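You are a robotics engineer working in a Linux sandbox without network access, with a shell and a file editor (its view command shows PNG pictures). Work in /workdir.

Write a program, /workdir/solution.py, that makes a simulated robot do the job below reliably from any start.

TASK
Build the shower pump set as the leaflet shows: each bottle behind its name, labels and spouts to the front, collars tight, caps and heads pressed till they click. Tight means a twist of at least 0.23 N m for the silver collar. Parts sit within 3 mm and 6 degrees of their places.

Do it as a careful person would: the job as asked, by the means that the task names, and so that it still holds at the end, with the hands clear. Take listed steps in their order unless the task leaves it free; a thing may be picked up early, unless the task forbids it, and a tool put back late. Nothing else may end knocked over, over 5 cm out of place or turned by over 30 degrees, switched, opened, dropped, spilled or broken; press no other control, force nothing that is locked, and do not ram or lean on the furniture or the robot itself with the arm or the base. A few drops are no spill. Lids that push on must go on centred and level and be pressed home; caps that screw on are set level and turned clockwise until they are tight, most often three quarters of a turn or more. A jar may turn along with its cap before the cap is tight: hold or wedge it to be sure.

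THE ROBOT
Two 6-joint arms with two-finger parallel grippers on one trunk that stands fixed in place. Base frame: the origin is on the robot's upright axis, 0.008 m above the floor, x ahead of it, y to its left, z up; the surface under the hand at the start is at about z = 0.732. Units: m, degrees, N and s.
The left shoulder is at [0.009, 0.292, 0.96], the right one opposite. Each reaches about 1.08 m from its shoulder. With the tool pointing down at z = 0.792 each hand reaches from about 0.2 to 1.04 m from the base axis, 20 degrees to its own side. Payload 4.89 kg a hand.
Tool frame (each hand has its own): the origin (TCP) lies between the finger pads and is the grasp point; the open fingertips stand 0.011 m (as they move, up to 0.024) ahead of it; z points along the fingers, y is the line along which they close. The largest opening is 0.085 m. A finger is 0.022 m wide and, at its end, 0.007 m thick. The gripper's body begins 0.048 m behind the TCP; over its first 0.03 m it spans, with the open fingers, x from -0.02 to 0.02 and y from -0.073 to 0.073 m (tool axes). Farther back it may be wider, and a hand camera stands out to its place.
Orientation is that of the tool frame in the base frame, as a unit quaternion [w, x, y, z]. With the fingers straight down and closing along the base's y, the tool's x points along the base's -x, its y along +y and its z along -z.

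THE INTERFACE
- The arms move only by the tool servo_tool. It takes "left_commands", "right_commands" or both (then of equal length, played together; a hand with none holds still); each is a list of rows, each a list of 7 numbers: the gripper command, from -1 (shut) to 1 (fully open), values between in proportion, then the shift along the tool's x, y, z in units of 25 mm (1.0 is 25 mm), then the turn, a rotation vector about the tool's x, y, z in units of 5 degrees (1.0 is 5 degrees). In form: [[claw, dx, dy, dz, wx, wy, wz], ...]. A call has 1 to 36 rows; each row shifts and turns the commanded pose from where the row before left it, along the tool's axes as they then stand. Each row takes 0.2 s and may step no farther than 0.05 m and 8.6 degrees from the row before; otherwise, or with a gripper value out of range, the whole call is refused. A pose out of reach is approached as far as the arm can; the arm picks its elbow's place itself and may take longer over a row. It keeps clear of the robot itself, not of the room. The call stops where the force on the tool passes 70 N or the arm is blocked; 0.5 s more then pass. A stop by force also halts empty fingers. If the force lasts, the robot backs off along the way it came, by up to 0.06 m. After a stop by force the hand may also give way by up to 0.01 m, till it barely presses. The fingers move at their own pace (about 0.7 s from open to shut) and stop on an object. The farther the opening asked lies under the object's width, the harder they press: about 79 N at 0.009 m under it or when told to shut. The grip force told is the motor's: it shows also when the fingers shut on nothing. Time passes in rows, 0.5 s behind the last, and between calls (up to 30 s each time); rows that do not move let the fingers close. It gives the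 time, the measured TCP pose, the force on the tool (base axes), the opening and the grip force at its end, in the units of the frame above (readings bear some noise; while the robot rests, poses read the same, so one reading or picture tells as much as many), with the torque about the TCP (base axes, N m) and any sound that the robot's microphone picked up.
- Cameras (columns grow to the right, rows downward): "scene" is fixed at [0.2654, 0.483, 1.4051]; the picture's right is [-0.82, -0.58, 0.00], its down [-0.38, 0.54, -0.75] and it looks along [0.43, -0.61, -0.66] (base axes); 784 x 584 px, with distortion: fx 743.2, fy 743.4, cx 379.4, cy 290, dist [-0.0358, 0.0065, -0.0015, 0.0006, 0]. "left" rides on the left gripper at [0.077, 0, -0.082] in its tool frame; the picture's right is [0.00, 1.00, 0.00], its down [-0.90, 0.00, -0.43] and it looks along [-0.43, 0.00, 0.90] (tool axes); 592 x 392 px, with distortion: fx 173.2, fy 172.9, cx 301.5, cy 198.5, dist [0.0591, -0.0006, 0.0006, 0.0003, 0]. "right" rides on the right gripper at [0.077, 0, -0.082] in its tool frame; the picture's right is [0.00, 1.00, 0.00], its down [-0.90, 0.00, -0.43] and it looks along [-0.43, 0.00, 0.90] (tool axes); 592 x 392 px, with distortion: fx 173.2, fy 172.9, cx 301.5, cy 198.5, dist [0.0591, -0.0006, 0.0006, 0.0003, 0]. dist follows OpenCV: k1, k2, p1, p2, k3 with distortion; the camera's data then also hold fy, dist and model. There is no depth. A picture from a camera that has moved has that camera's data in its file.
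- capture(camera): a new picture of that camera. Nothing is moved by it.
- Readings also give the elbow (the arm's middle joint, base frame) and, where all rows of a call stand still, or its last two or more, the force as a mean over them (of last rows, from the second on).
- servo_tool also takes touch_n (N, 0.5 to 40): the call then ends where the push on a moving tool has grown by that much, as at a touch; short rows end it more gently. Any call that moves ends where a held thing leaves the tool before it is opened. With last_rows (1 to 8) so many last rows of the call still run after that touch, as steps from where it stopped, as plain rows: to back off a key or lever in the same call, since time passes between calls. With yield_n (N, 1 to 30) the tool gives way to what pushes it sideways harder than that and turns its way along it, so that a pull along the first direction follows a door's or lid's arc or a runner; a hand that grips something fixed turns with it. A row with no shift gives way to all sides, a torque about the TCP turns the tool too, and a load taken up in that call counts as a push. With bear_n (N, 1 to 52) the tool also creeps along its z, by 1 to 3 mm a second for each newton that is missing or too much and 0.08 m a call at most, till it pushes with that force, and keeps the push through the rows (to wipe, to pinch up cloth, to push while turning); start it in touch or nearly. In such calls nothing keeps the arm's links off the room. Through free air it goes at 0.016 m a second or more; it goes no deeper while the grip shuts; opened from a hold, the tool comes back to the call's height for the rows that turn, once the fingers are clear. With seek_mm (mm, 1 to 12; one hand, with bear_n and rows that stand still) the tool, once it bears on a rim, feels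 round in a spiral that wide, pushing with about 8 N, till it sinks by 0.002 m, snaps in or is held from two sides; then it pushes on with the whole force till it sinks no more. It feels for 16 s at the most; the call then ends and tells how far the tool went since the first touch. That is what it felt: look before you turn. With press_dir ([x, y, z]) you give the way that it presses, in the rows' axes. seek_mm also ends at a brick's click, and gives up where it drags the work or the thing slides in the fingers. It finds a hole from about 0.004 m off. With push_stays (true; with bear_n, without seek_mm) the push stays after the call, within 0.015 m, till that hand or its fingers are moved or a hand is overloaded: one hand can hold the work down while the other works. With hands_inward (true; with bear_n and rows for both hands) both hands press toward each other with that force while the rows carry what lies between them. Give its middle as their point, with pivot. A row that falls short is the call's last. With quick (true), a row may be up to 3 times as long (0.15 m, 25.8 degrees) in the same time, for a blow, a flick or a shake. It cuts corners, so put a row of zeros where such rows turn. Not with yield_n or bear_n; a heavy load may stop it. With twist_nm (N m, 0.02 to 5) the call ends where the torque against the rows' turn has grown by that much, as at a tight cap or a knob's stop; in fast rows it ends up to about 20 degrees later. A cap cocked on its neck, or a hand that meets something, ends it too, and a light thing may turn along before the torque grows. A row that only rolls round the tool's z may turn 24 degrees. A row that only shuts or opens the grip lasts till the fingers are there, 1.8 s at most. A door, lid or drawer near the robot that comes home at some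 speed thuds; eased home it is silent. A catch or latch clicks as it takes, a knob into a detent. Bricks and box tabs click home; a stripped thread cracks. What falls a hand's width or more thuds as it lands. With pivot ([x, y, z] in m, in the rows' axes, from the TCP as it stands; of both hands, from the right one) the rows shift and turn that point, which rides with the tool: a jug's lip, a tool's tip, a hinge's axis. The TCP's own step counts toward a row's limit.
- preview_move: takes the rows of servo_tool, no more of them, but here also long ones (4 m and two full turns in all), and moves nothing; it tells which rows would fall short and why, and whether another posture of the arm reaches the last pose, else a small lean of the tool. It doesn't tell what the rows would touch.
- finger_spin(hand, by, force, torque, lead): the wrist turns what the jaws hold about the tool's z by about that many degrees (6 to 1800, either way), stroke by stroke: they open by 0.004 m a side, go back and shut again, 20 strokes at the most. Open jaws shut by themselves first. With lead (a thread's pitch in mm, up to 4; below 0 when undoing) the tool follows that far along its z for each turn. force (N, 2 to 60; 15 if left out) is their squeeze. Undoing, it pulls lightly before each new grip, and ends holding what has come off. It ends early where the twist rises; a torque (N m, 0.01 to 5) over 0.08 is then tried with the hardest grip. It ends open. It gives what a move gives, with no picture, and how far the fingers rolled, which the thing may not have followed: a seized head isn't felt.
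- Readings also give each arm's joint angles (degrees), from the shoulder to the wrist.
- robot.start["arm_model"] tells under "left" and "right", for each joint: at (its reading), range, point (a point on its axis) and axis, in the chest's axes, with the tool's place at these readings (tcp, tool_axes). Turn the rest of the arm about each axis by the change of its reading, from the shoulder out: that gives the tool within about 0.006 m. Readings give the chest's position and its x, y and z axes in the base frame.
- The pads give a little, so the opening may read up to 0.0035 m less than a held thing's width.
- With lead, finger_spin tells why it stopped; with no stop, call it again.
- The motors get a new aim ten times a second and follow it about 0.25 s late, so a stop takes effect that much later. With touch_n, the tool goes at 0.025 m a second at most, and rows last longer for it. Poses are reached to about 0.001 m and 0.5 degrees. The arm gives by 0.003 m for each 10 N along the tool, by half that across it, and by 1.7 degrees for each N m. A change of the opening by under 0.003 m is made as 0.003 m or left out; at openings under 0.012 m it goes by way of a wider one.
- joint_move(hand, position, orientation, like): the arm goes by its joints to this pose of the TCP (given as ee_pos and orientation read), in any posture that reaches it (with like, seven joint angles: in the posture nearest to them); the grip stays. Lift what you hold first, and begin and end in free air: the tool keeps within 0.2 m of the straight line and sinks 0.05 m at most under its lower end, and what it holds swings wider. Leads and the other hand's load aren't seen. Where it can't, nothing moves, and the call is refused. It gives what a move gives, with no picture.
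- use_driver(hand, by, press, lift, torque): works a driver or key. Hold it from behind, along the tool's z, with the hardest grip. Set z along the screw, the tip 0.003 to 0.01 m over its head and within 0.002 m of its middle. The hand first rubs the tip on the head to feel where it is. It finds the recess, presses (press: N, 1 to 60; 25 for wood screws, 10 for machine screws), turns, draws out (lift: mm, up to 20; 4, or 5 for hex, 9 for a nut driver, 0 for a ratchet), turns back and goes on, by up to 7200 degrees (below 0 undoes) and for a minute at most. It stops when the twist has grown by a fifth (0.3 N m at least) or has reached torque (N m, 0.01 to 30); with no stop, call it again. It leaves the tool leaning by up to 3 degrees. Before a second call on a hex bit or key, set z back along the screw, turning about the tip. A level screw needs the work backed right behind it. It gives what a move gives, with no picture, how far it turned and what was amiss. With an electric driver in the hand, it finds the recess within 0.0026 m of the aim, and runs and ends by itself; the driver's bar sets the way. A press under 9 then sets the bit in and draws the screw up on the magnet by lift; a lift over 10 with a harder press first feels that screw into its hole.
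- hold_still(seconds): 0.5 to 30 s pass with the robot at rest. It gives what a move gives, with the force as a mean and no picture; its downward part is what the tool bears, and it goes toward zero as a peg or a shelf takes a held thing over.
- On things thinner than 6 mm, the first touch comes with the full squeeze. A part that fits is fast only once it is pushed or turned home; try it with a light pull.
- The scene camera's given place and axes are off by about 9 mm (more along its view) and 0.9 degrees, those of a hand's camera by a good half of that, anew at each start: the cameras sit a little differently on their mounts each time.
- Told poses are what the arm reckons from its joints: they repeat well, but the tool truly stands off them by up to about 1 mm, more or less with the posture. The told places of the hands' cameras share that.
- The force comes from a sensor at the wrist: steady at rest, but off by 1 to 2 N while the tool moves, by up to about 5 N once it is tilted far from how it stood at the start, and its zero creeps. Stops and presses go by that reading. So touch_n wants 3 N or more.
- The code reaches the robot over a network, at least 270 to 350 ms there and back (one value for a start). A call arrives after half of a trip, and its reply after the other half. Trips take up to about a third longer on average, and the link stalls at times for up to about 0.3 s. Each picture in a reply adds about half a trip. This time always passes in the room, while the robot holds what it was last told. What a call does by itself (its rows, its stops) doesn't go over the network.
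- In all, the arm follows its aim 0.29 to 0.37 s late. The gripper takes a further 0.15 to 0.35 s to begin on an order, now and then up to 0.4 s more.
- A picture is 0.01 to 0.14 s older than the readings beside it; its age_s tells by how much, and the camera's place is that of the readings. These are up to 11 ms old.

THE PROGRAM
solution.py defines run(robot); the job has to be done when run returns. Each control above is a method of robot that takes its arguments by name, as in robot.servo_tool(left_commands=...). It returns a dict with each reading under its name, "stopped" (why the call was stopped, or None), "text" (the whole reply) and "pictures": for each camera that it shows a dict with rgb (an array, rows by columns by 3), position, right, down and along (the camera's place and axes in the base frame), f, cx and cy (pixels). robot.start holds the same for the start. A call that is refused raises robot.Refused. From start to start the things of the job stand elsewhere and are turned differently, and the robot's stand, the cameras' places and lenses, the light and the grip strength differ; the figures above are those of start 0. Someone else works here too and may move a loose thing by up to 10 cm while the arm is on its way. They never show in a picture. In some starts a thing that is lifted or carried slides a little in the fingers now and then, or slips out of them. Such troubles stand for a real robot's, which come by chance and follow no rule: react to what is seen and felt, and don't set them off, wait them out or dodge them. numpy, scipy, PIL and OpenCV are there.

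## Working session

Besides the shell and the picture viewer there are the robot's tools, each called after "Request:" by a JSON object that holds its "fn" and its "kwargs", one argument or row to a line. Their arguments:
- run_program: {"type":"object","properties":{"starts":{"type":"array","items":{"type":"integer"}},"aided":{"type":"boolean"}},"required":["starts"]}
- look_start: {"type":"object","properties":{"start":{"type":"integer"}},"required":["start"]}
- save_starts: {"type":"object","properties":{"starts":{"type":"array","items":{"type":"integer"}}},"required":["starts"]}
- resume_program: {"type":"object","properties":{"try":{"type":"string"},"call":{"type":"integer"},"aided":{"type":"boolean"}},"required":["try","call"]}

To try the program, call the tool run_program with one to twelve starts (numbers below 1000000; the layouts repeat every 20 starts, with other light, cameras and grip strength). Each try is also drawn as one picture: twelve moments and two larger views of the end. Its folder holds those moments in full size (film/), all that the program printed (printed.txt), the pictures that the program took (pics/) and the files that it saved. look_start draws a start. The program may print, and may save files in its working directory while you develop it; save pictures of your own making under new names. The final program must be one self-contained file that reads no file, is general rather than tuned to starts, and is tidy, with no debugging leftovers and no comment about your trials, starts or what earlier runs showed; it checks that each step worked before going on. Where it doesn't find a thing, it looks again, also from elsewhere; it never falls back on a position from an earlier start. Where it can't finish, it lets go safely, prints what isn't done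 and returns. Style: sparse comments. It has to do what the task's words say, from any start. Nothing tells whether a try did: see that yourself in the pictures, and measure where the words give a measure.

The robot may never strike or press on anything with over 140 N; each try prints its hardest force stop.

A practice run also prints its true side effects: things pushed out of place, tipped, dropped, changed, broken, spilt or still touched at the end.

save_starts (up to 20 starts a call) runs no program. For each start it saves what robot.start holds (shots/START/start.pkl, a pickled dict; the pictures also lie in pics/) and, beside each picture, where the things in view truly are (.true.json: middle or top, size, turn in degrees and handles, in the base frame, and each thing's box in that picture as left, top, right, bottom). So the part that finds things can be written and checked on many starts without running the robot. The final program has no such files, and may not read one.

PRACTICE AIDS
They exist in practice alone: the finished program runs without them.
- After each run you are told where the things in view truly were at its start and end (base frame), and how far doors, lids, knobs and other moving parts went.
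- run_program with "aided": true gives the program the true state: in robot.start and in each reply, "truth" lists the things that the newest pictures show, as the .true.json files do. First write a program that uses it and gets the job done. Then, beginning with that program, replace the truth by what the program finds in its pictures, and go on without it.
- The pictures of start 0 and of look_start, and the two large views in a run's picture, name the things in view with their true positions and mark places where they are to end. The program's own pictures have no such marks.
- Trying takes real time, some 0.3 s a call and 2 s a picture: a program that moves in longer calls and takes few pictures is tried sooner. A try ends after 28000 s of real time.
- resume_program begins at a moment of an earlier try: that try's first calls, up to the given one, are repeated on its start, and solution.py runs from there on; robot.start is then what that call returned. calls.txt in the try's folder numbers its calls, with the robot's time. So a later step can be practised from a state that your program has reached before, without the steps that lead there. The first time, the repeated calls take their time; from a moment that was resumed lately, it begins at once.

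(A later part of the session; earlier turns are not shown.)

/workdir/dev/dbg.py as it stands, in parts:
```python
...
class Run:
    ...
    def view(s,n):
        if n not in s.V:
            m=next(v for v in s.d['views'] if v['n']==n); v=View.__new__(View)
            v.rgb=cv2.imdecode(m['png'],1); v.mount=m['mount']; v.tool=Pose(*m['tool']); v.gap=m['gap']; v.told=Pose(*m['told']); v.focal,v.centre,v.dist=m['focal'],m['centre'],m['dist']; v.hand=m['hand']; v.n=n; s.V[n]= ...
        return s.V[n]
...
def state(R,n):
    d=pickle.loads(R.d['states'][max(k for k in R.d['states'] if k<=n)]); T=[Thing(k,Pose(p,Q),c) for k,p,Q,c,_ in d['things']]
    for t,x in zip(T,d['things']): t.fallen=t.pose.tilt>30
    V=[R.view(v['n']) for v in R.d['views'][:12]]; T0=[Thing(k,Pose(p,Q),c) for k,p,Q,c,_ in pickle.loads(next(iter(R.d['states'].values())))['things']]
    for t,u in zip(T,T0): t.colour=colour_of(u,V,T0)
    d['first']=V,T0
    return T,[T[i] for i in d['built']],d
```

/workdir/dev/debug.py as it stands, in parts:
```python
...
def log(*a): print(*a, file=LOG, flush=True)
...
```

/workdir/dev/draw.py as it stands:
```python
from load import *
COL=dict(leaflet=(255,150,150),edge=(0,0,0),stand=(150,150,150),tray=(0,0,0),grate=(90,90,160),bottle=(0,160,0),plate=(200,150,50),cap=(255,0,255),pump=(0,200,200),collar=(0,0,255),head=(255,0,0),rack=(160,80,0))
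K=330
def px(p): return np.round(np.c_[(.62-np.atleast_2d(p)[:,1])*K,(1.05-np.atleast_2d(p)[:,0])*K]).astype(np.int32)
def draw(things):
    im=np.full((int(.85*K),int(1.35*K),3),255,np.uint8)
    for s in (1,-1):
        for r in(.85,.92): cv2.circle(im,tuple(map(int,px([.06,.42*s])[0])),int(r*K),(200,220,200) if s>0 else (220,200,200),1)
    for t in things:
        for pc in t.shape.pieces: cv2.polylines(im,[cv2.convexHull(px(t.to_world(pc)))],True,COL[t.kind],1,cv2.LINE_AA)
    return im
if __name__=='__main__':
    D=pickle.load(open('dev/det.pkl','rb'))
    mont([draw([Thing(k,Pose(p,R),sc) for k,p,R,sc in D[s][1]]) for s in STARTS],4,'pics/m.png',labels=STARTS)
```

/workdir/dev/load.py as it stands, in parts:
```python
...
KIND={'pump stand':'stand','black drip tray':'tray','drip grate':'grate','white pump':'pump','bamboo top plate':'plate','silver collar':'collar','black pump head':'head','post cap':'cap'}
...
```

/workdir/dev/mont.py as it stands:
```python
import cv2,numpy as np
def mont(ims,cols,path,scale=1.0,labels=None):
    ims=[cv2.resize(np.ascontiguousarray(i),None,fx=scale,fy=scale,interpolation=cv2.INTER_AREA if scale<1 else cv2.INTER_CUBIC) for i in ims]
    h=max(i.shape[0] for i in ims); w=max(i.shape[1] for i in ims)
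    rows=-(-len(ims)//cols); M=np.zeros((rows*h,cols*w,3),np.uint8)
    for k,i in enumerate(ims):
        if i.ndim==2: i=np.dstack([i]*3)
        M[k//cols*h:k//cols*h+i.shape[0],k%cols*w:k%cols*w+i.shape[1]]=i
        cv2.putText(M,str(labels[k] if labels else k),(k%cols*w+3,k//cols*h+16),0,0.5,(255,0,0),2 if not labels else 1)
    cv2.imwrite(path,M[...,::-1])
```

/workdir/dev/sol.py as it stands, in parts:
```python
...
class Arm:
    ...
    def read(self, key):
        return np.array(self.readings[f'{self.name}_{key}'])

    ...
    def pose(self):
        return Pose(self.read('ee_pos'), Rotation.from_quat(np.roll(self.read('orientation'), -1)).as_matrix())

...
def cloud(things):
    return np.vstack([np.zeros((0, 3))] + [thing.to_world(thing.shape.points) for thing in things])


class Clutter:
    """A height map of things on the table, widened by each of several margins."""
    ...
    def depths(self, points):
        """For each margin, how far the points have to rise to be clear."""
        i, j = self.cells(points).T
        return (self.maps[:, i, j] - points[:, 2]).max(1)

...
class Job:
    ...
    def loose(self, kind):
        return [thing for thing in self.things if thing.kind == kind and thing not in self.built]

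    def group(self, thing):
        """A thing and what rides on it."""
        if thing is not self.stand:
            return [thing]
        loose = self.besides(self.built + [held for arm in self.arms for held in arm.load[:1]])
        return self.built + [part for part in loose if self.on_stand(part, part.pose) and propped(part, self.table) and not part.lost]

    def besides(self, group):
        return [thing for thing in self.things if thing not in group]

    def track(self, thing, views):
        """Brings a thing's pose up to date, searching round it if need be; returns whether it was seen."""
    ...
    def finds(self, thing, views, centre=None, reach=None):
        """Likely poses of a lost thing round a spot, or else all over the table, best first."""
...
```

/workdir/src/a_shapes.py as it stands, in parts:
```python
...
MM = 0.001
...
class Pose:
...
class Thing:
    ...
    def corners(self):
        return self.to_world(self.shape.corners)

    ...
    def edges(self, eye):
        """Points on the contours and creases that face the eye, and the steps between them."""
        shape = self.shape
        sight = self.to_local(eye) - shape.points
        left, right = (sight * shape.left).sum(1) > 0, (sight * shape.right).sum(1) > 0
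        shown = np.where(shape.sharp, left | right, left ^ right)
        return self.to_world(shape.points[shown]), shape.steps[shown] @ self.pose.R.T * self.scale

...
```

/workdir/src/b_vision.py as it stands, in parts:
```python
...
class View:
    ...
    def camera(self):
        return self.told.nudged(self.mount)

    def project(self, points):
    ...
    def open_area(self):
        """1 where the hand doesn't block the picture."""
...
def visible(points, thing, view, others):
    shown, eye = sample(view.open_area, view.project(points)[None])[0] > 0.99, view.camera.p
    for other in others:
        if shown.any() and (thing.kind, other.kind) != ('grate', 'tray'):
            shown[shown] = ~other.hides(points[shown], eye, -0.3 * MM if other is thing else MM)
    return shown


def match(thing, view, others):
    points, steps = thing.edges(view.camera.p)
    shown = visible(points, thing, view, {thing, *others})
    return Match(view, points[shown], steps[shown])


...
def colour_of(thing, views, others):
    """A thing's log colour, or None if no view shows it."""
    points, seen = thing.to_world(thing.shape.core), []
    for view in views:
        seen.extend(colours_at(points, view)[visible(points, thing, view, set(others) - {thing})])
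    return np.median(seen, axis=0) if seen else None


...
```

```bash
cd /workdir && cat dev/t_locate.py dev/dbg.py dev/h_slip.py build.py; cat dev/debug.py; cat dev/ed.py; cat dev/lg.sh
```

```text
# replays the looks that followed each drop: python dev/t_locate.py RUNPREFIX [starts]
from dbg import *
import re,os
START=pickle.load(open('shots/0/start.pkl','rb')); START.pop('pictures')
def job(R,n):
    T,B,d=state(R,n); j=Job(types.SimpleNamespace(start=START)); j.things,j.built,j.stand,j.steps,j.table,j.scale,j.first_sight,j.edge=T,B,B[0],d['steps'],d['table'],d['scale'],d['first'],Pose(*d['edge']); return j
def one(name):
    R=Run(name); out=[]; ns=[v['n'] for v in R.d['views']]; seen=set(); log=open(f'runs/{name}/log.txt').read()
    for m in re.finditer(r'^ locate @(\d+) (\w+) (\S+) (\S+) (\S+).*\n((?:(?! locate|==).*\n)*)',log,re.M):
        n,k=int(m[1]),m[2]; spot=np.array([float(m[i]) for i in(3,4,5)])*MM
        if (k,m[3]) in seen: continue
        seen.add((k,m[3])); j=job(R,n); was=np.array([float(x) for x in re.findall(rf'^ pick @\d+ \w+ {k} (\S+) (\S+)',log[log.rindex('== install',0,m.start()):],re.M)[0]])*MM
        t=min(j.loose(k) or [j.stand],key=lambda t:np.linalg.norm(t.pose.p[:2]-was)); t.lost=True; t0=time.time()
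        V=[R.view(x) for x in [x for x in ns if x>n][:3]]; j.track(j.stand,V); F=j.finds(t,V,spot,.25)
        if not F: out.append((crop(R,V[1].n,spot*1e3,100,150),f'{name[-3:]} {k} none')); continue
        t.pose=F[0][1]; mid=t.middle; c=colour_of(t,V,j.things)-t.colour
        other=max([0]+[a for a,p in F if np.linalg.norm(p.to_world(t.shape.middle)-mid)>.04]); v=max(V,key=lambda v:match(t,v,j.things).hits); r=25 if k in('cap','collar','head') else 75
        out.append((overlay(v,[t],75//r,(mid,r),j.things),f'{name[-2:]} {F[0][0]*100:.0f}/{other*100:.0f} t{t.pose.tilt:.0f}'))
        print(f'{k[:3]}{c.mean():.1f},{np.linalg.norm(hue(c)):.2f},{time.time()-t0:.0f}s',end=' ',flush=True)
    return out
if __name__=='__main__':
    import multiprocessing as mp; cv2.setNumThreads(1)
    N=[f'{sys.argv[1]}_start{s}' for s in sys.argv[2:]]; I=sum(mp.Pool(2).map(one,N,1),[]); mont([i for i,_ in I],10,'pics/m.png',labels=[l for _,l in I])
# python dev/dbg.py RUN fit-ids...   (before/after overlays)
from load import *
class Run:
    def __init__(s,name): s.d=pickle.load(open(f'/workdir/runs/{name}/dbg.pkl','rb')); s.fits=s.d['fits']; s.V={}
    def view(s,n):
        if n not in s.V:
            m=next(v for v in s.d['views'] if v['n']==n); v=View.__new__(View)
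            v.rgb=cv2.imdecode(m['png'],1); v.mount=m['mount']; v.tool=Pose(*m['tool']); v.gap=m['gap']; v.told=Pose(*m['told']); v.focal,v.centre,v.dist=m['focal'],m['centre'],m['dist']; v.hand=m['hand']; v.n=n; s.V[n]=v
        return s.V[n]
    def case(s,i):
        f=s.fits[i]; T=lambda L:[Thing(k,Pose(p,R),c) for k,p,R,c in L]
        return T(f['group']),[s.view(n) for n in f['n']],T(f['others']),f['slack'],f['frame'] and Pose(*f['frame'])
    def show(s,i,r=None,size=420):
        g,V,o,_,fr=s.case(i); place(g,Pose(*s.fits[i]['pose'])); v=V[-1]
        if r is None: r=42 if g[0].kind in('cap','collar','head') else 70 if g[0].kind in('pump','bottle') else 210
        return overlay(v,g,size//(2*r),(g[0].to_world(g[0].shape.middle*(g[0].kind!='pump')),r),o+g)
if __name__=='__main__':
    R=Run(sys.argv[1]); I=[a.split(':') for a in sys.argv[2:]]
    mont([R.show(*map(int,i)) for i in I],min(4,len(I)),'/workdir/pics/m.png',labels=[f"{i[0]} {R.fits[int(i[0])]['who']} {R.fits[int(i[0])]['shown']:.2f}" for i in I])
def crop(R,n,p,r,size=260):
    v=R.view(n); x,y=v.project(np.array(p)*MM); return cv2.resize(cv2.getRectSubPix(v.rgb,(2*r,2*r),(float(x),float(y))),(size,size),interpolation=cv2.INTER_CUBIC)
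def state(R,n):
    d=pickle.loads(R.d['states'][max(k for k in R.d['states'] if k<=n)]); T=[Thing(k,Pose(p,Q),c) for k,p,Q,c,_ in d['things']]
    for t,x in zip(T,d['things']): t.fallen=t.pose.tilt>30
    V=[R.view(v['n']) for v in R.d['views'][:12]]; T0=[Thing(k,Pose(p,Q),c) for k,p,Q,c,_ in pickle.loads(next(iter(R.d['states'].values())))['things']]
    for t,u in zip(T,T0): t.colour=colour_of(u,V,T0)
    d['first']=V,T0
    return T,[T[i] for i in d['built']],d
FIRSTS=(0,2,2,5,6,6,8,8,11,14); CHANCE=.4; SPAN=(3,42)
def HOOK(s):
    global JOB, RNG, FIRST
    JOB=s; RNG=np.random.default_rng(int(abs(sum(s.readings['left_ee_pos'])+sum(s.readings['right_ee_pos']))*1e5)+int(np.asarray(s.robot.start['pictures']['scene']['rgb']).sum() if s.robot.start.get('pictures',{}).get('scene') else 0)); FIRST=RNG.choice(FIRSTS); log('FIRST',FIRST)
_servo=Arm.servo
def servo(a,rows,**lim):
    if not a.load: a.left=None
    elif getattr(a,'left',None) is None: a.left=int(RNG.integers(*SPAN)) if RNG.random()<CHANCE and 17-len(JOB.steps)>=FIRST else 10**6
    if a.load and sys._getframe(1).f_code.co_name in ('travel','go','feel'):
        if a.left<len(rows):
            k=a.left; keep=a.opening; a.opening=width(a.load[0])+.005; g=a.row()[0]; t=a.load[0]
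            try: _servo(a,rows[:k]+[[g]+r[1:] for r in rows[k:k+3]],**lim)
            finally: log('DROP',t.kind,mm(t.pose.p),'rel',mm(JOB.stand.to_local(t.pose.p)))
            t.lost,a.load=True,[]
            raise Mishap('the part slipped out')
        a.left-=len(rows)
    return _servo(a,rows,**lim)
Arm.servo=servo
# python build.py [final | RUN_DIR CALL] [hook.py]
import glob,sys,pickle,base64
s=''.join(open(f).read() for f in sorted(glob.glob('/workdir/src/[a-z]_*.py'))); a=sys.argv[1:]
if a[:1]!=['final']:
    s+=open('/workdir/dev/debug.py').read()
    if a and a[-1].endswith('.py'): s+=open(a.pop()).read()
    if a: s+=f"STATE = {base64.b64encode(pickle.load(open(f'/workdir/runs/{a[0]}/dbg.pkl','rb'))['states'][int(a[1])])!r}\n"
else: s=''.join(l for l in s.splitlines(True) if not l.lstrip().startswith('log('))
compile(s,'solution.py','exec'); open('/workdir/solution.py','w').write(s)


# ---- practice harness ----
import pickle, sys, time, base64, traceback
LOG = open('log.txt', 'w'); FITS = []; VIEWS = []; STATES = {}; TRUTH = {}; EXTRA = []; STATE = None; HOOK = None
def log(*a): print(*a, file=LOG, flush=True)
def mm(v): return ' '.join(f'{x*1e3:.1f}' for x in v)
def snap(t): return (t.kind, t.pose.p.copy(), t.pose.R.copy(), t.scale)
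SERVO = "servo"
class Done(Exception): pass
class Spy:
    def __init__(s, r): s.r, s.start, s.Refused, s.n = r, r.start, r.Refused, 0
    def capture(s, **k):
        s.n += 1; r = s.r.capture(**k); TRUTH[s.n] = r.get('truth'); return r
    def __getattr__(s, name):
        def call(**k):
            r = getattr(s.r, name)(**k); s.n += 1
            h = 'left' if 'left_commands' in k else 'right'; q = r[h + '_orientation']; rows = k.get(h + '_commands', [[0]])
            R = Rotation.from_quat(np.roll(q, -1)).as_matrix()
            log(f"   #{s.n} t{r['t']:.0f} {h[0]} {next(n for k in (2, 3, 4) if (n := sys._getframe(k).f_code.co_name) != SERVO)} n{len(rows)} g{(rows[-1][0]+1)*42.5:.0f}", *[f'{a}={b}' for a, b in k.items() if 'comm' not in a], '->', mm(r[h + '_ee_pos']),
                f'y{wrap(tool_yaw(Pose(R=R))):.1f}', 'F', *r[h + '_contact_force'], 'T', r[h + '_ft_torque'][2], f"gap {r[h+'_finger_gap']*1e3:.1f}/{r[h+'_finger_force']:.0f}", (r['stopped'] or '')[:70], r.get('heard') or '')
            if 'out of reach' in r['text']: log('TEXT', r['text'][:600].replace('\n', ' '))
            return r
        return call
_look = Arm.look
def look(s):
    v = _look(s); v.n = s.robot.n
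    VIEWS.append(dict(n=v.n, hand=s.name, tool=(v.tool.p, v.tool.R), gap=float(v.gap), told=(v.told.p, v.told.R), focal=v.focal, centre=v.centre, dist=v.dist, mount=s.mount, png=cv2.imencode('.png', v.rgb)[1]))
    return v
Arm.look = look
_fit = fit
def fit(group, views, others, slack, frame=None):
    shown, pose = _fit(group, views, others, slack, frame); who = sys._getframe(1).f_code.co_name
    if len(views) < 3:
        FITS.append(dict(who=who, n=[v.n for v in views], group=[snap(t) for t in group], others=[snap(t) for t in others if t not in group], slack=slack, frame=frame and (frame.p, frame.R), shown=shown, pose=(pose.p, pose.R)))
        f = frame or group[0].pose; ch = pose @ group[0].pose.inverse(); T = turn(tool_yaw(views[-1].tool))
        if who != 'sightings' or shown > .3: log(f'  fit{len(FITS)-1} @{views[-1].n} {who} {group[0].kind} {shown:.2f} d', mm((ch.to_world(f.p) - f.p) @ T), 'r', mm(Rotation.from_matrix(ch.R).as_rotvec(degrees=True) @ T / 1e3))
    return shown, pose
def traced(name):
    f = getattr(Job, name)
    def g(s, *a):
        if name == 'install':
            STATES[s.robot.n] = pickle.dumps(dict(things=[snap(t) + (dict(t.patches, colour=t.colour),) for t in s.things], built=[s.things.index(t) for t in s.built], steps=s.steps, thread=s.thread, table=s.table, scale=s.scale, edge=(s.edge.p, s.edge.R),
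                homes={s.things.index(t): (p.p, p.R) for t, p in s.homes.items()}, mounts=[m.mount for m in s.arms], opening=[m.opening for m in s.arms]))
        log(('\n== ' if name == 'install' else ' ') + name, f'@{s.robot.n}', *[x.name if isinstance(x, Arm) else f'{x.kind} {mm(x.pose.p)} y{x.pose.yaw:.0f} t{x.pose.tilt:.0f}' if isinstance(x, Thing) else f'[{mm(x.p)} y{x.yaw:.0f} t{x.tilt:.0f}]' if isinstance(x, Pose) else x for x in a if not isinstance(x, (View, list))])
        try: r = f(s, *a)
        except Trouble as e:
            if name in ('install', 'survey'): log('TROUBLE', a, e); print(f'@{s.robot.n}', a, end=' ')
            raise
        if name == 'inspect':
            o = (s.stand.pose @ a[2]).inverse() @ a[1].pose; log('  OFF', a[1].kind, mm(a[2].R @ o.p), f'{o.yaw:.1f}')
        if name == 'survey': log(f'table {s.table:.4f} scale {s.scale:.3f}', *[f'\n  {t.kind} {mm(t.pose.p)} {t.pose.yaw:.0f}' for t in s.things])
        return r
    setattr(Job, name, g)
for _n in 'survey install pick insert release tighten press inspect relocate set_down right locate review straighten read_label'.split():
    if hasattr(Job, _n): traced(_n)
_init = Job.__init__
def init(s, robot):
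    _init(s, robot)
    if STATE:
        d = pickle.loads(base64.b64decode(STATE))
        for k, p, R, c, col in d['things']: s.things.append(Thing(k, Pose(p, R), c)); s.things[-1].colour = col.pop('colour'); s.things[-1].patches.update(col)
        s.first_sight = [], []; s.has_room = d['steps'][0] not in (('tray', 0), ('grate', 0), ('bottle', 0)); s.thread = d.get('thread', 1000)
        for t in s.things: t.fallen = t.pose.tilt > 30
        s.built = [s.things[i] for i in d['built']]; s.stand = s.built[0]; s.steps, s.table, s.scale, s.edge = d['steps'], d['table'], d['scale'], Pose(*d['edge'])
        s.homes = {s.things[i]: Pose(*p) for i, p in d['homes'].items()}
        for a, m, o in zip(s.arms, d['mounts'], d['opening']): a.mount[:] = m; a.opening = o
    if HOOK: HOOK(s)
Job.__init__ = init
_run = run
def run(robot):
    t0 = time.process_time()
    try: _run(Spy(robot))
    except Done: pass
    except Exception: log(traceback.format_exc()); raise
    finally:
        pickle.dump(dict(fits=FITS, views=VIEWS, states=STATES, truth=TRUTH, extra=EXTRA), open('dbg.pkl', 'wb')); log(f'cpu {time.process_time()-t0:.0f}')
def sub(f,a,b):
    import glob
    f=glob.glob(f'/workdir/src/{f}_*.py')[0] if len(f)==1 else f
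    s=open(f).read(); assert s.count(a)==1,(f,a,s.count(a)); open(f,'w').write(s.replace(a,b))
def method(f,name,new,indent='    '):
    import glob,re
    f=glob.glob(f'/workdir/src/{f}_*.py')[0]; s=open(f).read()
    m=re.search(rf'^{indent}def {name}\(.*\n(?:(?:{indent}    .*)?\n)*?(?=\n*(?:{indent}\S|\S|\Z))',s,re.M); assert m,name
    open(f,'w').write(s[:m.start()]+new.lstrip('\n')+s[m.end():])
#!/bin/bash
# lg.sh RUN FROM TO : log lines between two call numbers
awk -v a=$2 -v b=$3 '{ if (match($0,/[#@][0-9]+/)) n=substr($0,RSTART+1,RLENGTH-1)+0; if (n>=a && n<=b && NF) print }' /workdir/runs/$1/log.txt | grep -v "${4:-sightings}" | sed 's/stopped in row \([0-9]*\) ([a-z]* hand): the /STOP\1 /; s/force on the tool changed.*/touch/; s/touch_n=5 //; s/^ *//' | cut -c1-150
```

View /workdir/pics/m.png

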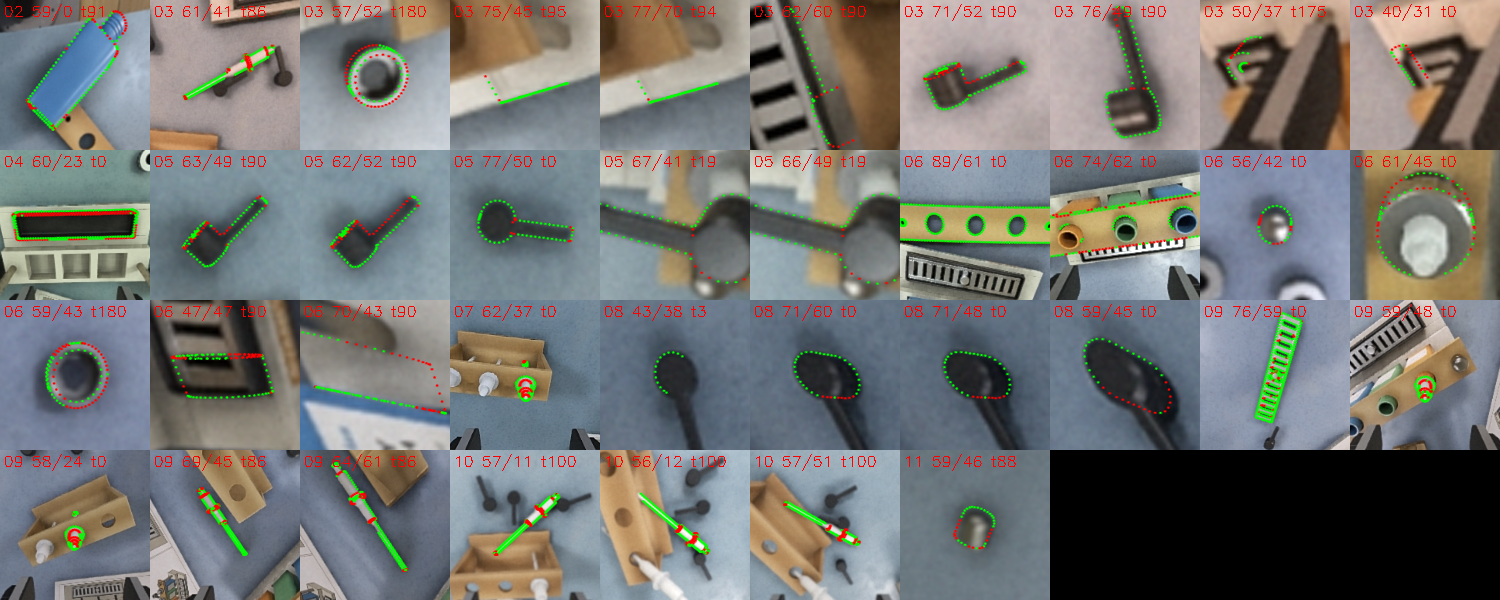

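```bash
cd /workdir && cat dev/load.py dev/dry.py dev/dry_right.py; ls runs | tail -50
```

```text
import glob,pickle,sys,types,numpy as np,cv2,time
sys.path.insert(0,'/workdir/dev')
from mont import mont
src=''.join(open(f).read() for f in sorted(glob.glob('/workdir/src/[a-z]_*.py')))
open('/workdir/dev/sol.py','w').write(src)
import sol
from sol import *
sol.log=lambda *a:None
STARTS=list(range(20,40))
def pics(s): return pickle.load(open(glob.glob(f'/workdir/runs/01[57]_start{s}/pics.pkl')[0],'rb'))
def views(P,mounts=None,gap=.085):
    mounts=mounts or {h:np.zeros(6) for h in SIDES}
    V=[View(p,mounts[p['cam']],Pose(*p['pose']),p.get('gap',gap)) for p in P]
    for v,p in zip(V,P): v.hand=p['cam']
    return V,mounts
KIND={'pump stand':'stand','black drip tray':'tray','drip grate':'grate','white pump':'pump','bamboo top plate':'plate','silver collar':'collar','black pump head':'head','post cap':'cap'}
def true_things(P):
    T=[]
    for p in P:
        for t in p['truth']:
            if 'centre' in t and not any(u['name']==t['name'] and np.linalg.norm(np.subtract(u['centre'],t['centre']))<.004 for u in T): T.append(t)
    return T
def as_things(T,s=None):
    st=[t for t in T if t['name']=='pump stand']
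    if s is None: s=(st[0]['size'][0]+st[0]['size'][1])/.382
    out=[]
    for t in T:
        k='bottle' if 'bottle' in t['name'] else KIND.get(t['name'])
        if not k: continue
        R=turn(t['yaw']); p=np.array([*t['centre'][:2],t['foot_top_z'][0]])
        if k=='head': p+=R[:,1]*.018*s
        if k=='pump': p[2]+=.11*s
        th=Thing(k,Pose(p,R),s); th.name=t['name']; out.append(th)
    return out,s,(st[0]['foot_top_z'][0] if st else None)
def overlay(v,things,k=2,crop=None,others=None):
    im=cv2.resize(v.rgb,None,fx=k,fy=k,interpolation=cv2.INTER_CUBIC)
    for t in things:
        m=match(t,v,things if others is None else others)
        if not len(m.points): continue
        good=(m.trust*np.exp(-.5*m.peaks**2)).max(1)>.4
        for (x,y),g in zip((v.project(m.points)+.5)*k-.5,good): cv2.circle(im,(int(x*16),int(y*16)),10 if k<4 else 16,(0,255,0) if g else (255,0,0),-1,cv2.LINE_AA,4)
    if crop is not None:
        c,r=crop; x,y=((v.project(c)+.5)*k).astype(int); r*=k
        im=cv2.getRectSubPix(im,(2*r,2*r),(float(x)-.5,float(y)-.5))
    return im
def truth_cal(V,M,th,free=.5,rounds=(50,1,0,0)):
    n=len(th); sl=np.r_[np.tile(spread(free,free,0,0,0,free),n),np.tile(spread(4,4,4,.4,.4,.4),2),.002]; tot=np.zeros(len(sl))
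    for search in rounds:
        ms=[];J=[]
        for v in V:
            v.__dict__.pop('open_area',None)
            for i,t in enumerate(th):
                m=match(t,v,th); r=np.zeros((len(m.points),len(sl))); r[:,6*i:6*i+6]=m.rates(t.pose); k=6*n+6*(v.hand=='right')
                r[:,k:k+6]=-m.rates(v.camera); r[:,-1]=(m.pull*(m.points-t.pose.p)).sum(1); ms.append(m);J.append(r)
        st=settle(ms,np.vstack(J)*sl,tot,min(search,1)); tot+=st; st=st*sl
        for i,t in enumerate(th): t.pose=t.pose.nudged(st[6*i:6*i+6]); t.scale*=1+st[-1]
        M['left']+=st[6*n:6*n+6];M['right']+=st[6*n+6:-1]
    return sum(m.hits for m in ms)/sum(m.weight.sum() for m in ms)
def geo0():
    P=pickle.load(open('/workdir/dev/geo0.pkl','rb'))[:33]; M,T=pickle.load(open('/workdir/dev/fit0.pkl','rb')); V,M=views(P,M)
    return [v for i,v in enumerate(V) if i not in(17,29,30)],M,[Thing(k,Pose(p,R),s) for k,p,R,s in T]
def rect(v,t,o,ex,ey,x0,x1,y0,y1,res,tick=10):
    xs=np.arange(x0,x1,res); ys=np.arange(y1,y0,-res)
    X=t.to_world((np.array(o)+xs[None,:,None]*np.array(ex)+ys[:,None,None]*np.array(ey))*MM)
    im=cv2.remap(v.rgb,v.project(X).astype('f'),None,cv2.INTER_CUBIC); im=(255*(im/255.)**.75).astype(np.uint8)
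    for a in range(int(np.ceil(x0/tick))*tick,int(x1),tick):
        x=int(round((a-x0)/res)); im[::6,x:x+1]=(255,0,255); cv2.putText(im,str(a),(x,im.shape[0]-3),0,.33,(255,255,0))
    for a in range(int(np.ceil(y0/tick))*tick,int(y1),tick):
        y=int(round((y1-a)/res)); im[y:y+1,::6]=(255,0,255); cv2.putText(im,str(a),(0,y),0,.33,(255,255,0))
    return im
def side(v,t,r,z0,z1,res,o=(0,0,0),tick=10):
    d=t.to_local(v.camera.p)-np.array(o)*MM; return rect(v,t,o,unit(np.array([-d[1],d[0],0])),UP,-r,r,z0,z1,res,tick)
from load import *
from draw import draw
import traceback
D=pickle.load(open('dev/det.pkl','rb'))
START=pickle.load(open('shots/0/start.pkl','rb')); START.pop('pictures')
try: EDGES=pickle.load(open('dev/edges.pkl','rb'))
except Exception:
    EDGES={}
    for s in STARTS:
        V,M=views(pics(s)[:12],D[s][0]); z=D[s][2]
        a=straight_edge(V,(0.78,1.12,-0.65,0.55),z,np.arange(1,1.21,.05)); b=straight_edge(V,(0.2,0.55,-0.55,0.55),z,[1.6])
        EDGES[s]=[(c[0].p,c[0].R,c[1]) for c in(a,b)]
    pickle.dump(EDGES,open('dev/edges.pkl','wb'))
class Fake:
    class Refused(Exception): pass
    def __init__(s): s.start=dict(START); s.r=dict(START); s.t=0; s.calls=0; s.turned=0; s.roll={}; s.notes=[]
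    def servo_tool(s,left_commands=None,right_commands=None,**kw):
        s.calls+=1; s.r.update(stopped=None,text='',heard='snap' if kw.get('bear_n',0)>30 else None)
        for arm,rows in zip(s.job.arms,(left_commands,right_commands)):
            if not rows: continue
            assert len(rows)<=36; P=arm.pose; h=arm.name
            for r in rows:
                r=np.array(r); a=np.linalg.norm(r[4:])*5
                assert np.linalg.norm(r[1:4])<=2 and (a<=8.6 or a<=24 and not r[1:6].any()),r
                P=P.nudged(np.r_[r[1:4]*.025,np.radians(r[4:]*5)]); hr,_,roll=arm.posture(P)
                assert P.p[2]>s.job.table+.005,'below the table'
                if hr<-.035 or abs(roll)>173: s.notes.append(f'!{h} hr {hr:.3f} roll {roll:.0f}')
                if 'twist_nm' in kw:
                    s.turned+=a; P=P.raised(-a/360*.003)
                    if s.turned>1175: s.r['stopped']='torque'; s.turned=0; break
            if 'bear_n' in kw and 'twist_nm' in kw: P=P.raised(-.003)
            s.r[h+'_ft_torque']=[0,0,.4*(kw.get('bear_n')==10 and 'twist_nm' not in kw)]
            s.r[h+'_ee_pos']=P.p; s.r[h+'_orientation']=np.roll(Rotation.from_matrix(P.R).as_quat(),1)
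            g=(r[0]+1)/2*.085; w=s.width; s.r[h+'_finger_gap']=max(g,w) if w else g; s.r[h+'_finger_force']=20*(g<w)
        s.t+=len(rows or left_commands)*.2+.9; return dict(s.r)
class J(Job):
    def look(s,arm): return None
    def push(s,*a): s.readings['sounds'].append('snap'); return True
    def read_label(s,b): return 0
    def track(s,*a): return True
    def inspect(s,arm,part,seat): part.pose=s.stand.pose@seat
    def pick(s,arm,thing,grasp):
        s.robot.width=width(thing); tool=thing.pose@grasp; f,b=hand_points(gape(thing))
        c=Clutter(s.things,s.table).crowding(tool.to_world(b)-.002*UP)+Clutter(s.besides(s.group(thing)),s.table).crowding(tool.to_world(f))
        s.robot.notes.append(f'{thing.kind[:3]}{arm.name[0].upper()}{"*"*thing.fallen}{round(180-tool.tilt) or ""}'+(f'({c:.0f})' if c>3 else '')); return super().pick(arm,thing,grasp)
sol.fit=lambda g,*a:(1,g[0].pose); sol.Arm.look=lambda s:None
def one(s):
    t0=time.time(); R=Fake(); R.width=0; j=R.job=J(R); j.table=D[s][2]; (lp,lR,ls),(ep,eR,_)=EDGES[s]
    j.things=[Thing('leaflet',Pose(lp,lR),ls)]+[Thing(k,Pose(p,Q),c) for k,p,Q,c in D[s][1]]; j.edge=Pose(ep,eR)
    if s==28: j.things[-1].pose.p[:2]=.67,.33
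    j.stand=j.things[1]; j.built=[j.stand]; j.scale=j.stand.scale; rack,=j.loose('rack')
    j.things+=[Thing('pump',Pose(rack.to_world(np.array([x,0,RACK_TOP])*MM),rack.pose.R),j.scale) for x in RACK_X]
    for k,b in enumerate(j.loose('bottle')): b.colour=np.array([k,0,0])
    a=draw(j.things)
    try: j.work()
    except Exception: traceback.print_exc()
    print(s,' '.join(R.notes),f'| sim {R.t:.0f}s calls {R.calls} cpu {time.time()-t0:.0f}',flush=True)
    return np.minimum(a//4+191,draw(j.things+[Thing('edge',j.edge,3)]))
if __name__=='__main__':
    import multiprocessing as mp; cv2.setNumThreads(1); S=[int(a) for a in sys.argv[1:]] or STARTS
    mont(mp.Pool(2).map(one,S,1),4,'pics/m.png',.8,labels=S)
import dry; from dry import *
def work(s):
    rng=np.random.default_rng(int(s.table*1e6))
    for k in ('grate','bottle','cap','pump','collar','head'):
        while s.steps[0][0]!=k: s.install(*s.steps[0]); s.steps.pop(0)
        t=s.parts_for(k,0)[0]; R=RESTS[k][rng.integers(len(RESTS[k]))]; p=t.pose.p.copy(); p=(p+s.stand.pose.p)/2 if k=='pump' else p
        while True:
            t.pose=t.resting(p+rng.normal(size=3)*.07,turn(rng.uniform(0,360))@R,s.table)
            if not any(t.overlaps(o) for o in s.besides([t])): break
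        t.fallen=True; s.robot.notes.append(f'<{k}{t.pose.tilt:.0f}>')
        try:
            while s.steps and s.steps[0][0]==k: s.install(*s.steps[0]); s.steps.pop(0)
        except Trouble as e:
            s.robot.notes.append(f'!!{e} {t.middle[:2].round(2)}'); s.things.remove(t); s.steps=[x for x in s.steps if x[0]!=k]
            for a in s.arms: a.load=[]
    s.robot.notes[:]=[n for n in s.robot.notes if n[0] in '<!' or '*' in n]
def locate(s,t):
    if t.pose.tilt<70: t.pose=t.resting(t.middle,turn(t.pose.yaw),s.table); t.fallen=False
def mr(s,t): s.robot.notes.append('<room>'); Job.make_room(s,t)
J.make_room=mr; J.work=work; J.locate=locate
if __name__=='__main__':
    import multiprocessing as mp; cv2.setNumThreads(1); mp.Pool(2).map(one,[int(a) for a in sys.argv[1:]] or STARTS,1)
019_start41
019_start42
019_start43
019_start44
019_start45
019_start46
019_start47
019_start48
019_start49
019_start50
019_start51
019_start54
020_start60
020_start64
020_start68
020_start69
020_start71
020_start72
021_start60
021_start64
021_start68
021_start69
021_start71
021_start72
022_start44
022_start45
022_start46
022_start49
022_start50
022_start51
022_start52
022_start53
022_start54
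022_start55
022_start56
022_start57
023_start52
024_start51
025_start100
025_start101
025_start102
025_start103
025_start104
025_start105
025_start106
025_start107
025_start108
025_start109
025_start110
025_start111
```

```bash
cd /workdir && cat > dev/cases.py <<'EOF'
# the looks that followed each drop, as test cases
from dbg import *
import re,os
START=pickle.load(open('shots/0/start.pkl','rb')); START.pop('pictures')
def job(R,n):
    T,B,d=state(R,n); j=Job(types.SimpleNamespace(start=START)); j.things,j.built,j.stand,j.steps,j.table,j.scale,j.first_sight,j.edge=T,B,B[0],d['steps'],d['table'],d['scale'],d['first'],Pose(*d['edge']); return j
def cases(name):
    R=Run(name); ns=[v['n'] for v in R.d['views']]; seen=set(); log=open(f'runs/{name}/log.txt').read()
    for m in re.finditer(r'^ locate @(\d+) (\w+) (\S+) (\S+) (\S+).*\n((?:(?! locate|==).*\n)*)',log,re.M):
        n,k=int(m[1]),m[2]; spot=np.array([float(m[i]) for i in(3,4,5)])*MM
        if (k,m[3]) in seen: continue
        seen.add((k,m[3])); j=job(R,n); w=re.findall(rf'^ pick @\d+ \w+ {k} (\S+) (\S+)',log[log.rindex('== install',0,m.start()):],re.M)
        if not w: continue
        was=np.array([float(x) for x in w[0]])*MM
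        t=min(j.loose(k) or [j.stand],key=lambda t:np.linalg.norm(t.pose.p[:2]-was)); t.lost=True
        V=[R.view(x) for x in [x for x in ns if x>n][:3]]
        if not V: continue
        truth=[u for v in V for u in (R.d['truth'].get(v.n) or []) if 'centre' in u]
        yield R,n,j,t,V,spot,truth
EOF
cat > dev/t_cands.py <<'EOF'
from cases import *
def one(name):
    out=[]
    for R,n,j,t,V,spot,truth in cases(name):
        own={tuple(np.round(u['centre'],3)) for u in truth if ('bottle' if 'bottle' in u['name'] else KIND.get(u['name']))==t.kind}
        own=[c for c in own if all(np.linalg.norm(o.middle-c)>.015 for o in j.besides([t]) if o.kind==t.kind)]
        print(name[-3:],n,t.kind,(spot*1e3).round(),[(np.array(c)*1e3).round().tolist() for c in own],flush=True)
if __name__=='__main__':
    for s in range(102,112): one(f'025_start{s}')
EOF
OMP_NUM_THREADS=1 python dev/t_cands.py; grep -h "DROP\|TROUBLE" runs/025_start108/log.txt | head -20
```

```text
102 112 bottle [483.  -3. 868.] [[360.0, 66.0, 781.0]]
103 213 pump [ 795.  -84. 1042.] [[740.0, -50.0, 755.0]]
103 316 collar [624. 223. 950.] [[555.0, 217.0, 754.0]]
103 380 collar [447. 271. 906.] [[707.0, 496.0, 762.0]]
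103 434 collar [440. 270. 751.] [[440.0, 271.0, 754.0]]
103 545 head [548. 111. 950.] [[840.0, -25.0, 756.0]]
103 593 head [ 557. -231.  762.] [[556.0, -208.0, 754.0]]
103 615 head [ 564. -228.  824.] [[444.0, -145.0, 754.0]]
103 638 head [ 442. -175.  907.] [[14.0, -302.0, 16.0]]
103 696 head [ 439. -155.  747.] [[14.0, -302.0, 16.0]]
104 31 tray [708. -75. 857.] [[705.0, -75.0, 762.0]]
105 410 head [ 736. -192.  885.] [[748.0, -193.0, 742.0]]
105 456 head [ 579. -208.  750.] [[557.0, -215.0, 742.0]]
105 483 head [ 576. -216.  734.] [[560.0, -210.0, 744.0]]
105 508 head [732. -52. 910.] [[714.0, -54.0, 909.0]]
105 546 head [732. -52. 734.] [[714.0, -54.0, 909.0]]
106 142 plate [618. -15. 913.] [[624.0, 63.0, 755.0]]
106 169 plate [620. -90. 891.] [[619.0, -90.0, 873.0]]
106 240 cap [707. 117. 913.] []
106 447 collar [555. -89. 932.] [[555.0, -89.0, 901.0]]
106 631 collar [785. 157. 912.] [[607.0, -93.0, 891.0], [737.0, 188.0, 758.0], [672.0, -95.0, 891.0]]
106 652 collar [735. 187. 909.] [[607.0, -93.0, 891.0], [721.0, 184.0, 758.0], [672.0, -95.0, 891.0]]
106 679 collar [628. 150. 766.] [[607.0, -93.0, 891.0], [622.0, 147.0, 767.0], [672.0, -95.0, 891.0]]
107 203 pump [ 840. -328.  966.] [[840.0, -328.0, 825.0]]
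108 194 cap [ 602. -291.  878.] []
108 274 cap [ 441. -280.  746.] [[438.0, -271.0, 739.0]]
108 293 cap [ 441. -281.  878.] [[501.0, -124.0, 740.0]]
108 351 cap [ 439. -272.  731.] []
109 42 grate [ 511. -176.  888.] [[468.0, -213.0, 755.0]]
109 201 pump [761. -23. 994.] [[762.0, -24.0, 839.0]]
109 241 pump [ 784. -285.  995.] [[786.0, -288.0, 828.0]]
109 260 pump [ 756. -191.  994.] [[816.0, -190.0, 752.0]]
109 279 pump [718. -62. 995.] [[719.0, -63.0, 839.0]]
110 198 pump [ 795. -332. 1010.] [[796.0, -328.0, 763.0]]
110 217 pump [ 814. -283. 1011.] [[845.0, -308.0, 874.0]]
110 262 pump [ 746. -320.  924.] [[815.0, -316.0, 875.0], [779.0, -349.0, 762.0]]
111 159 cap [584. 356. 894.] []
DROP cap 602.4 -290.8 878.3 rel 287.0 204.8 153.8
TROUBLE ('cap', 1) the part slipped out
TROUBLE ('cap', 1) a pose was out of reach
DROP cap 440.9 -281.2 877.5 rel 297.3 36.0 152.7
TROUBLE ('cap', 1) the part slipped out
```

```bash
cd /workdir && cat > dev/t_cands.py <<'EOF'
from cases import *
def one(name):
    out=[]
    for R,n,j,t,V,spot,truth in cases(name):
        own={tuple(np.round(u['centre'],3)) for u in truth if ('bottle' if 'bottle' in u['name'] else KIND.get(u['name']))==t.kind}
        own=[c for c in own if all(np.linalg.norm(o.middle-c)>.015 for o in j.besides([t]) if o.kind==t.kind)]
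        j.track(j.stand,V); C=[]
        f0=sol.fit
        def spy(group,views,others,*a):
            r=f0(group,views,others,*a)
            if views is V and group[0].kind==t.kind: C.append((sys._getframe(1).f_code.co_name,r[0],r[1].p,r[1].R))
            return r
        sol.fit=spy; j.finds(t,V,spot,.25); sol.fit=f0
        out.append(((name,n),dict(own=own,C=C)))
    return out
if __name__=='__main__':
    import multiprocessing as mp; cv2.setNumThreads(1)
    pickle.dump(dict(sum(mp.Pool(2).map(one,[f'025_start{s}' for s in range(102,112)],1),[])),open('dev/cands.pkl','wb'))
EOF
time OMP_NUM_THREADS=1 python dev/t_cands.py; grep -n "LOCATE\|DROP\|TROUBLE\| locate\|head" runs/025_start108/log.txt | grep -v fit | cut -c1-140 | head -30
```

```text
19:  head 663.9 -235.9 730.7 -56 
20:  head 586.7 -205.1 730.7 -125 
21:  head 630.8 -395.0 730.7 -176 
333:DROP cap 602.4 -290.8 878.3 rel 287.0 204.8 153.8
334:TROUBLE ('cap', 1) the part slipped out
335: locate @194 cap 602.4 -290.8 878.3 y-41 t4
343:  LOCATE cap 0.17 tilt 180 at [ 634. -255.  750.] views [203, 205, 207]
348:  LOCATE cap 0.23 tilt 4 at [ 592. -218.  724.] views [210, 212, 214]
361:  LOCATE cap 0.67 tilt 180 at [ 316. -267.  750.] views [237, 239, 241]
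376:TROUBLE ('cap', 1) a pose was out of reach
417: locate @274 cap 441.4 -279.7 746.0 y8 t90
424:  LOCATE cap 0.66 tilt 88 at [ 440. -281.  740.] views [282, 284, 286]
435:DROP cap 440.9 -281.2 877.5 rel 297.3 36.0 152.7
436:TROUBLE ('cap', 1) the part slipped out
437: locate @293 cap 440.9 -281.2 877.5 y-169 t78
445:  LOCATE cap 0.17 tilt 180 at [ 586. -224.  750.] views [302, 304, 306]
449:  LOCATE cap 0.31 tilt 180 at [ 503. -119.  750.] views [308, 310, 312]
453:  LOCATE cap 0.15 tilt 88 at [ 377. -120.  740.] views [314, 316, 318]
458:  LOCATE cap 0.23 tilt 0 at [ 372. -110.  731.] views [321, 323, 325]
465:  LOCATE cap 0.15 tilt 180 at [ 633. -437.  750.] views [328, 330, 332]
473: locate @351 cap 439.1 -271.8 730.7 y-169 t0
482:  LOCATE cap 0.19 tilt 88 at [ 567. -201.  740.] views [361, 363, 365]
486:  LOCATE cap 0.10 tilt 180 at [ 422. -122.  750.] views [367, 369, 371]
490:  LOCATE cap 0.32 tilt 88 at [ 511. -124.  740.] views [373, 375, 377]
495:  LOCATE cap 0.13 tilt 180 at [ 633. -438.  750.] views [380, 382, 384]
500:  LOCATE cap 0.16 tilt 180 at [ 636. -256.  750.] views [387, 389, 391]
508: locate @410 cap 439.1 -271.8 730.7 y-169 t0
516:  LOCATE cap 0.37 tilt 88 at [ 511. -124.  740.] views [419, 421, 423]
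520:  LOCATE cap 0.19 tilt 180 at [ 373. -116.  750.] views [425, 427, 429]
525:  LOCATE cap 0.16 tilt 180 at [ 643. -454.  750.] views [432, 434, 436]
real	1m54.836s
user	3m40.816s
sys	0m0.972s
```

```bash
cd /workdir && cat > dev/t_feat.py <<'EOF'
from cases import *
D=pickle.load(open('dev/cands.pkl','rb'))
def unexplained(view,things):
    view=copy.copy(view); view.open_area=view.open_area.copy()
    mask=np.zeros(view.open_area.shape,np.uint8)
    for thing in things:
        points,steps=thing.edges(view.camera.p); shown=visible(points,thing,view,things)
        ends=view.project(points[shown,None]+steps[shown,None]*[[-.5],[.5]])
        cv2.polylines(mask,(ends*16).round().astype(np.int32),False,1,2,shift=4)
    view.open_area*=1-mask
    return view
def one(name):
    out=[]
    for R,n,j,t,V,spot,truth in cases(name):
        d=D[name,n]; j.track(j.stand,V); O=j.besides([t]); U=[unexplained(v,O) for v in V]; cl=Clutter(O,j.table); rows=[]
        for who,s,p,Q in d['C']:
            t.pose=Pose(p,Q); a=[match(t,v,O) for v in V]; b=[match(t,v,O) for v in U]; c=[match(t,v,[]) for v in V]; col=colour_of(t,V,O)
            if col is None: continue
            W=lambda M:sum(m.weight.sum() for m in M); H=lambda M:sum(m.hits for m in M)
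            dist=min([9]+[np.linalg.norm(t.middle-c) for c in d['own']])
            rows.append(dict(who=who,s=s,p=p,Q=Q,h=H(a),w=W(a),hu=H(b),wu=W(b),wa=W(c),col=col-t.colour,dist=dist,depth=cl.depths(cloud([t]))[0],tilt=t.pose.tilt,z=t.corners[:,2].min()-j.table,mid=t.middle))
        out.append(((name,n,t.kind),rows))
    return out
if __name__=='__main__':
    import multiprocessing as mp; cv2.setNumThreads(1)
    pickle.dump(dict(sum(mp.Pool(2).map(one,[f'025_start{s}' for s in range(102,112)],1),[])),open('dev/feat.pkl','wb'))
EOF
time OMP_NUM_THREADS=1 python dev/t_feat.py; cat > /tmp/a.py <<'EOF'
import pickle,numpy as np
F=pickle.load(open('dev/feat.pkl','rb'))
for k,rows in F.items():
    def S(r): return r['hu']/max(r['wu']+.4*(r['wa']-r['wu']),10)
    T=[r for r in rows if r['dist']<.012]; N=[r for r in rows if r['dist']>.03]
    f=lambda r:f"{S(r):.2f} (old {r['s']:.2f} vis {r['w']/r['wa']:.1f} {r['wu']/r['wa']:.1f} b{r['col'].mean():5.2f} z{r['z']*1e3:4.0f})"
    print(k[0][-3:],k[1],k[2][:3],f(max(T,key=S)) if T else ' '*47,'|',f(max(N,key=S)) if N else '')
EOF
python /tmp/a.py
```

```text
102 112 bot 0.67 (old 0.67 vis 1.0 0.9 b 0.41 z   3) | 0.16 (old 0.18 vis 1.0 0.8 b 0.40 z   0)
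103 213 pum 0.56 (old 0.63 vis 0.9 0.8 b 0.20 z   3) | 0.35 (old 0.60 vis 0.4 0.3 b-0.56 z   8)
103 316 col 0.59 (old 0.57 vis 1.0 1.0 b-0.29 z   0) | 0.32 (old 0.52 vis 1.0 0.3 b-0.13 z  22)
103 380 col                                                 | 0.43 (old 0.43 vis 1.0 1.0 b 0.37 z  -0)
103 434 col 0.71 (old 0.71 vis 1.0 1.0 b 0.09 z  -3) | 0.39 (old 0.39 vis 1.0 1.0 b 0.29 z   0)
103 545 hea                                                 | 0.32 (old 0.32 vis 1.0 1.0 b 0.18 z   0)
103 593 hea 0.72 (old 0.72 vis 1.0 1.0 b 0.17 z  -2) | 0.31 (old 0.31 vis 1.0 1.0 b 0.22 z   0)
103 615 hea 0.77 (old 0.77 vis 1.0 1.0 b 0.33 z   0) | 0.44 (old 0.44 vis 1.0 1.0 b 0.47 z  -0)
103 638 hea                                                 | 0.25 (old 0.23 vis 1.0 1.0 b 0.35 z   0)
103 696 hea                                                 | 0.27 (old 0.27 vis 1.0 1.0 b 0.07 z   0)
104 31 tra 0.67 (old 0.67 vis 1.0 1.0 b 0.15 z  11) | 0.18 (old 0.24 vis 0.9 0.7 b 0.97 z -15)
105 410 hea 0.64 (old 0.64 vis 1.0 1.0 b-0.01 z  -2) | 0.30 (old 0.31 vis 1.0 0.9 b 0.54 z   0)
105 456 hea 0.63 (old 0.63 vis 1.0 1.0 b 0.09 z  -2) | 0.45 (old 0.60 vis 1.0 0.4 b 0.37 z  24)
105 483 hea 0.78 (old 0.78 vis 1.0 1.0 b 0.04 z   0) | 0.49 (old 0.58 vis 0.9 0.5 b 0.26 z  21)
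105 508 hea 0.59 (old 0.75 vis 1.0 0.6 b 0.33 z 168) | 0.22 (old 0.23 vis 1.0 0.7 b 0.53 z 169)
105 546 hea 0.58 (old 0.67 vis 1.0 0.5 b 0.33 z 168) | 0.20 (old 0.28 vis 0.7 0.6 b 0.56 z   0)
106 142 pla 0.90 (old 0.90 vis 1.0 1.0 b 0.06 z  -0) | 0.62 (old 0.62 vis 1.0 1.0 b 0.08 z   1)
106 169 pla 0.55 (old 0.75 vis 0.8 0.5 b 0.04 z 117) | 0.30 (old 0.47 vis 0.8 0.6 b 0.05 z 117)
106 240 cap                                                 | 0.59 (old 0.58 vis 1.0 1.0 b 0.10 z  -2)
106 447 col 0.36 (old 0.61 vis 0.7 0.3 b 0.07 z 142) | 0.42 (old 0.42 vis 1.0 1.0 b 0.16 z  -1)
106 631 col 0.60 (old 0.58 vis 1.0 1.0 b-0.07 z  -4) | 0.44 (old 0.49 vis 0.8 0.6 b 0.60 z  -5)
106 652 col 0.54 (old 0.54 vis 1.0 1.0 b-0.23 z  -9) | 0.43 (old 0.44 vis 0.8 0.5 b 0.10 z  37)
106 679 col 0.41 (old 0.41 vis 1.0 1.0 b 0.08 z   0) | 0.27 (old 0.30 vis 0.7 0.4 b 0.34 z  -0)
107 203 pum 0.52 (old 0.63 vis 0.7 0.7 b 0.30 z  16) | 0.42 (old 0.44 vis 1.0 0.9 b-0.16 z  20)
108 194 cap                                                 | 0.24 (old 0.43 vis 0.4 0.3 b 0.63 z  34)
108 274 cap 0.62 (old 0.62 vis 1.0 1.0 b-0.07 z   2) | 0.33 (old 0.36 vis 0.7 0.5 b 0.12 z   0)
108 293 cap 0.31 (old 0.38 vis 0.7 0.6 b 0.11 z   4) | 0.38 (old 0.48 vis 0.6 0.5 b 0.08 z  -0)
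108 351 cap                                                 | 0.61 (old 0.61 vis 1.0 1.0 b-0.53 z  -0)
109 42 gra 0.83 (old 0.83 vis 1.0 1.0 b 0.02 z   3) | 0.65 (old 0.65 vis 1.0 1.0 b-0.07 z   0)
109 201 pum 0.20 (old 0.59 vis 0.7 0.2 b 0.27 z  27) | 0.37 (old 0.55 vis 1.0 0.6 b 0.18 z   9)
109 241 pum 0.49 (old 0.59 vis 0.7 0.7 b 0.29 z  16) | 0.34 (old 0.38 vis 1.0 0.8 b 0.20 z   9)
109 260 pum 0.67 (old 0.69 vis 1.0 0.9 b 0.15 z   0) | 0.24 (old 0.41 vis 1.0 0.5 b 0.24 z   9)
109 279 pum 0.20 (old 0.61 vis 0.7 0.2 b 0.19 z  27) | 0.46 (old 0.54 vis 0.7 0.7 b-0.19 z  34)
110 198 pum 0.53 (old 0.61 vis 0.9 0.7 b 0.31 z   4) | 0.39 (old 0.42 vis 1.0 0.7 b 0.23 z  35)
110 217 pum                                                 | 0.28 (old 0.35 vis 0.9 0.6 b 0.33 z  -0)
110 262 pum 0.55 (old 0.61 vis 0.9 0.7 b 0.29 z   5) | 0.38 (old 0.54 vis 0.7 0.5 b 0.14 z   7)
111 159 cap                                                 | 0.65 (old 0.65 vis 1.0 1.0 b 0.12 z   3)
real	0m46.118s
user	1m22.197s
sys	0m0.624s
```

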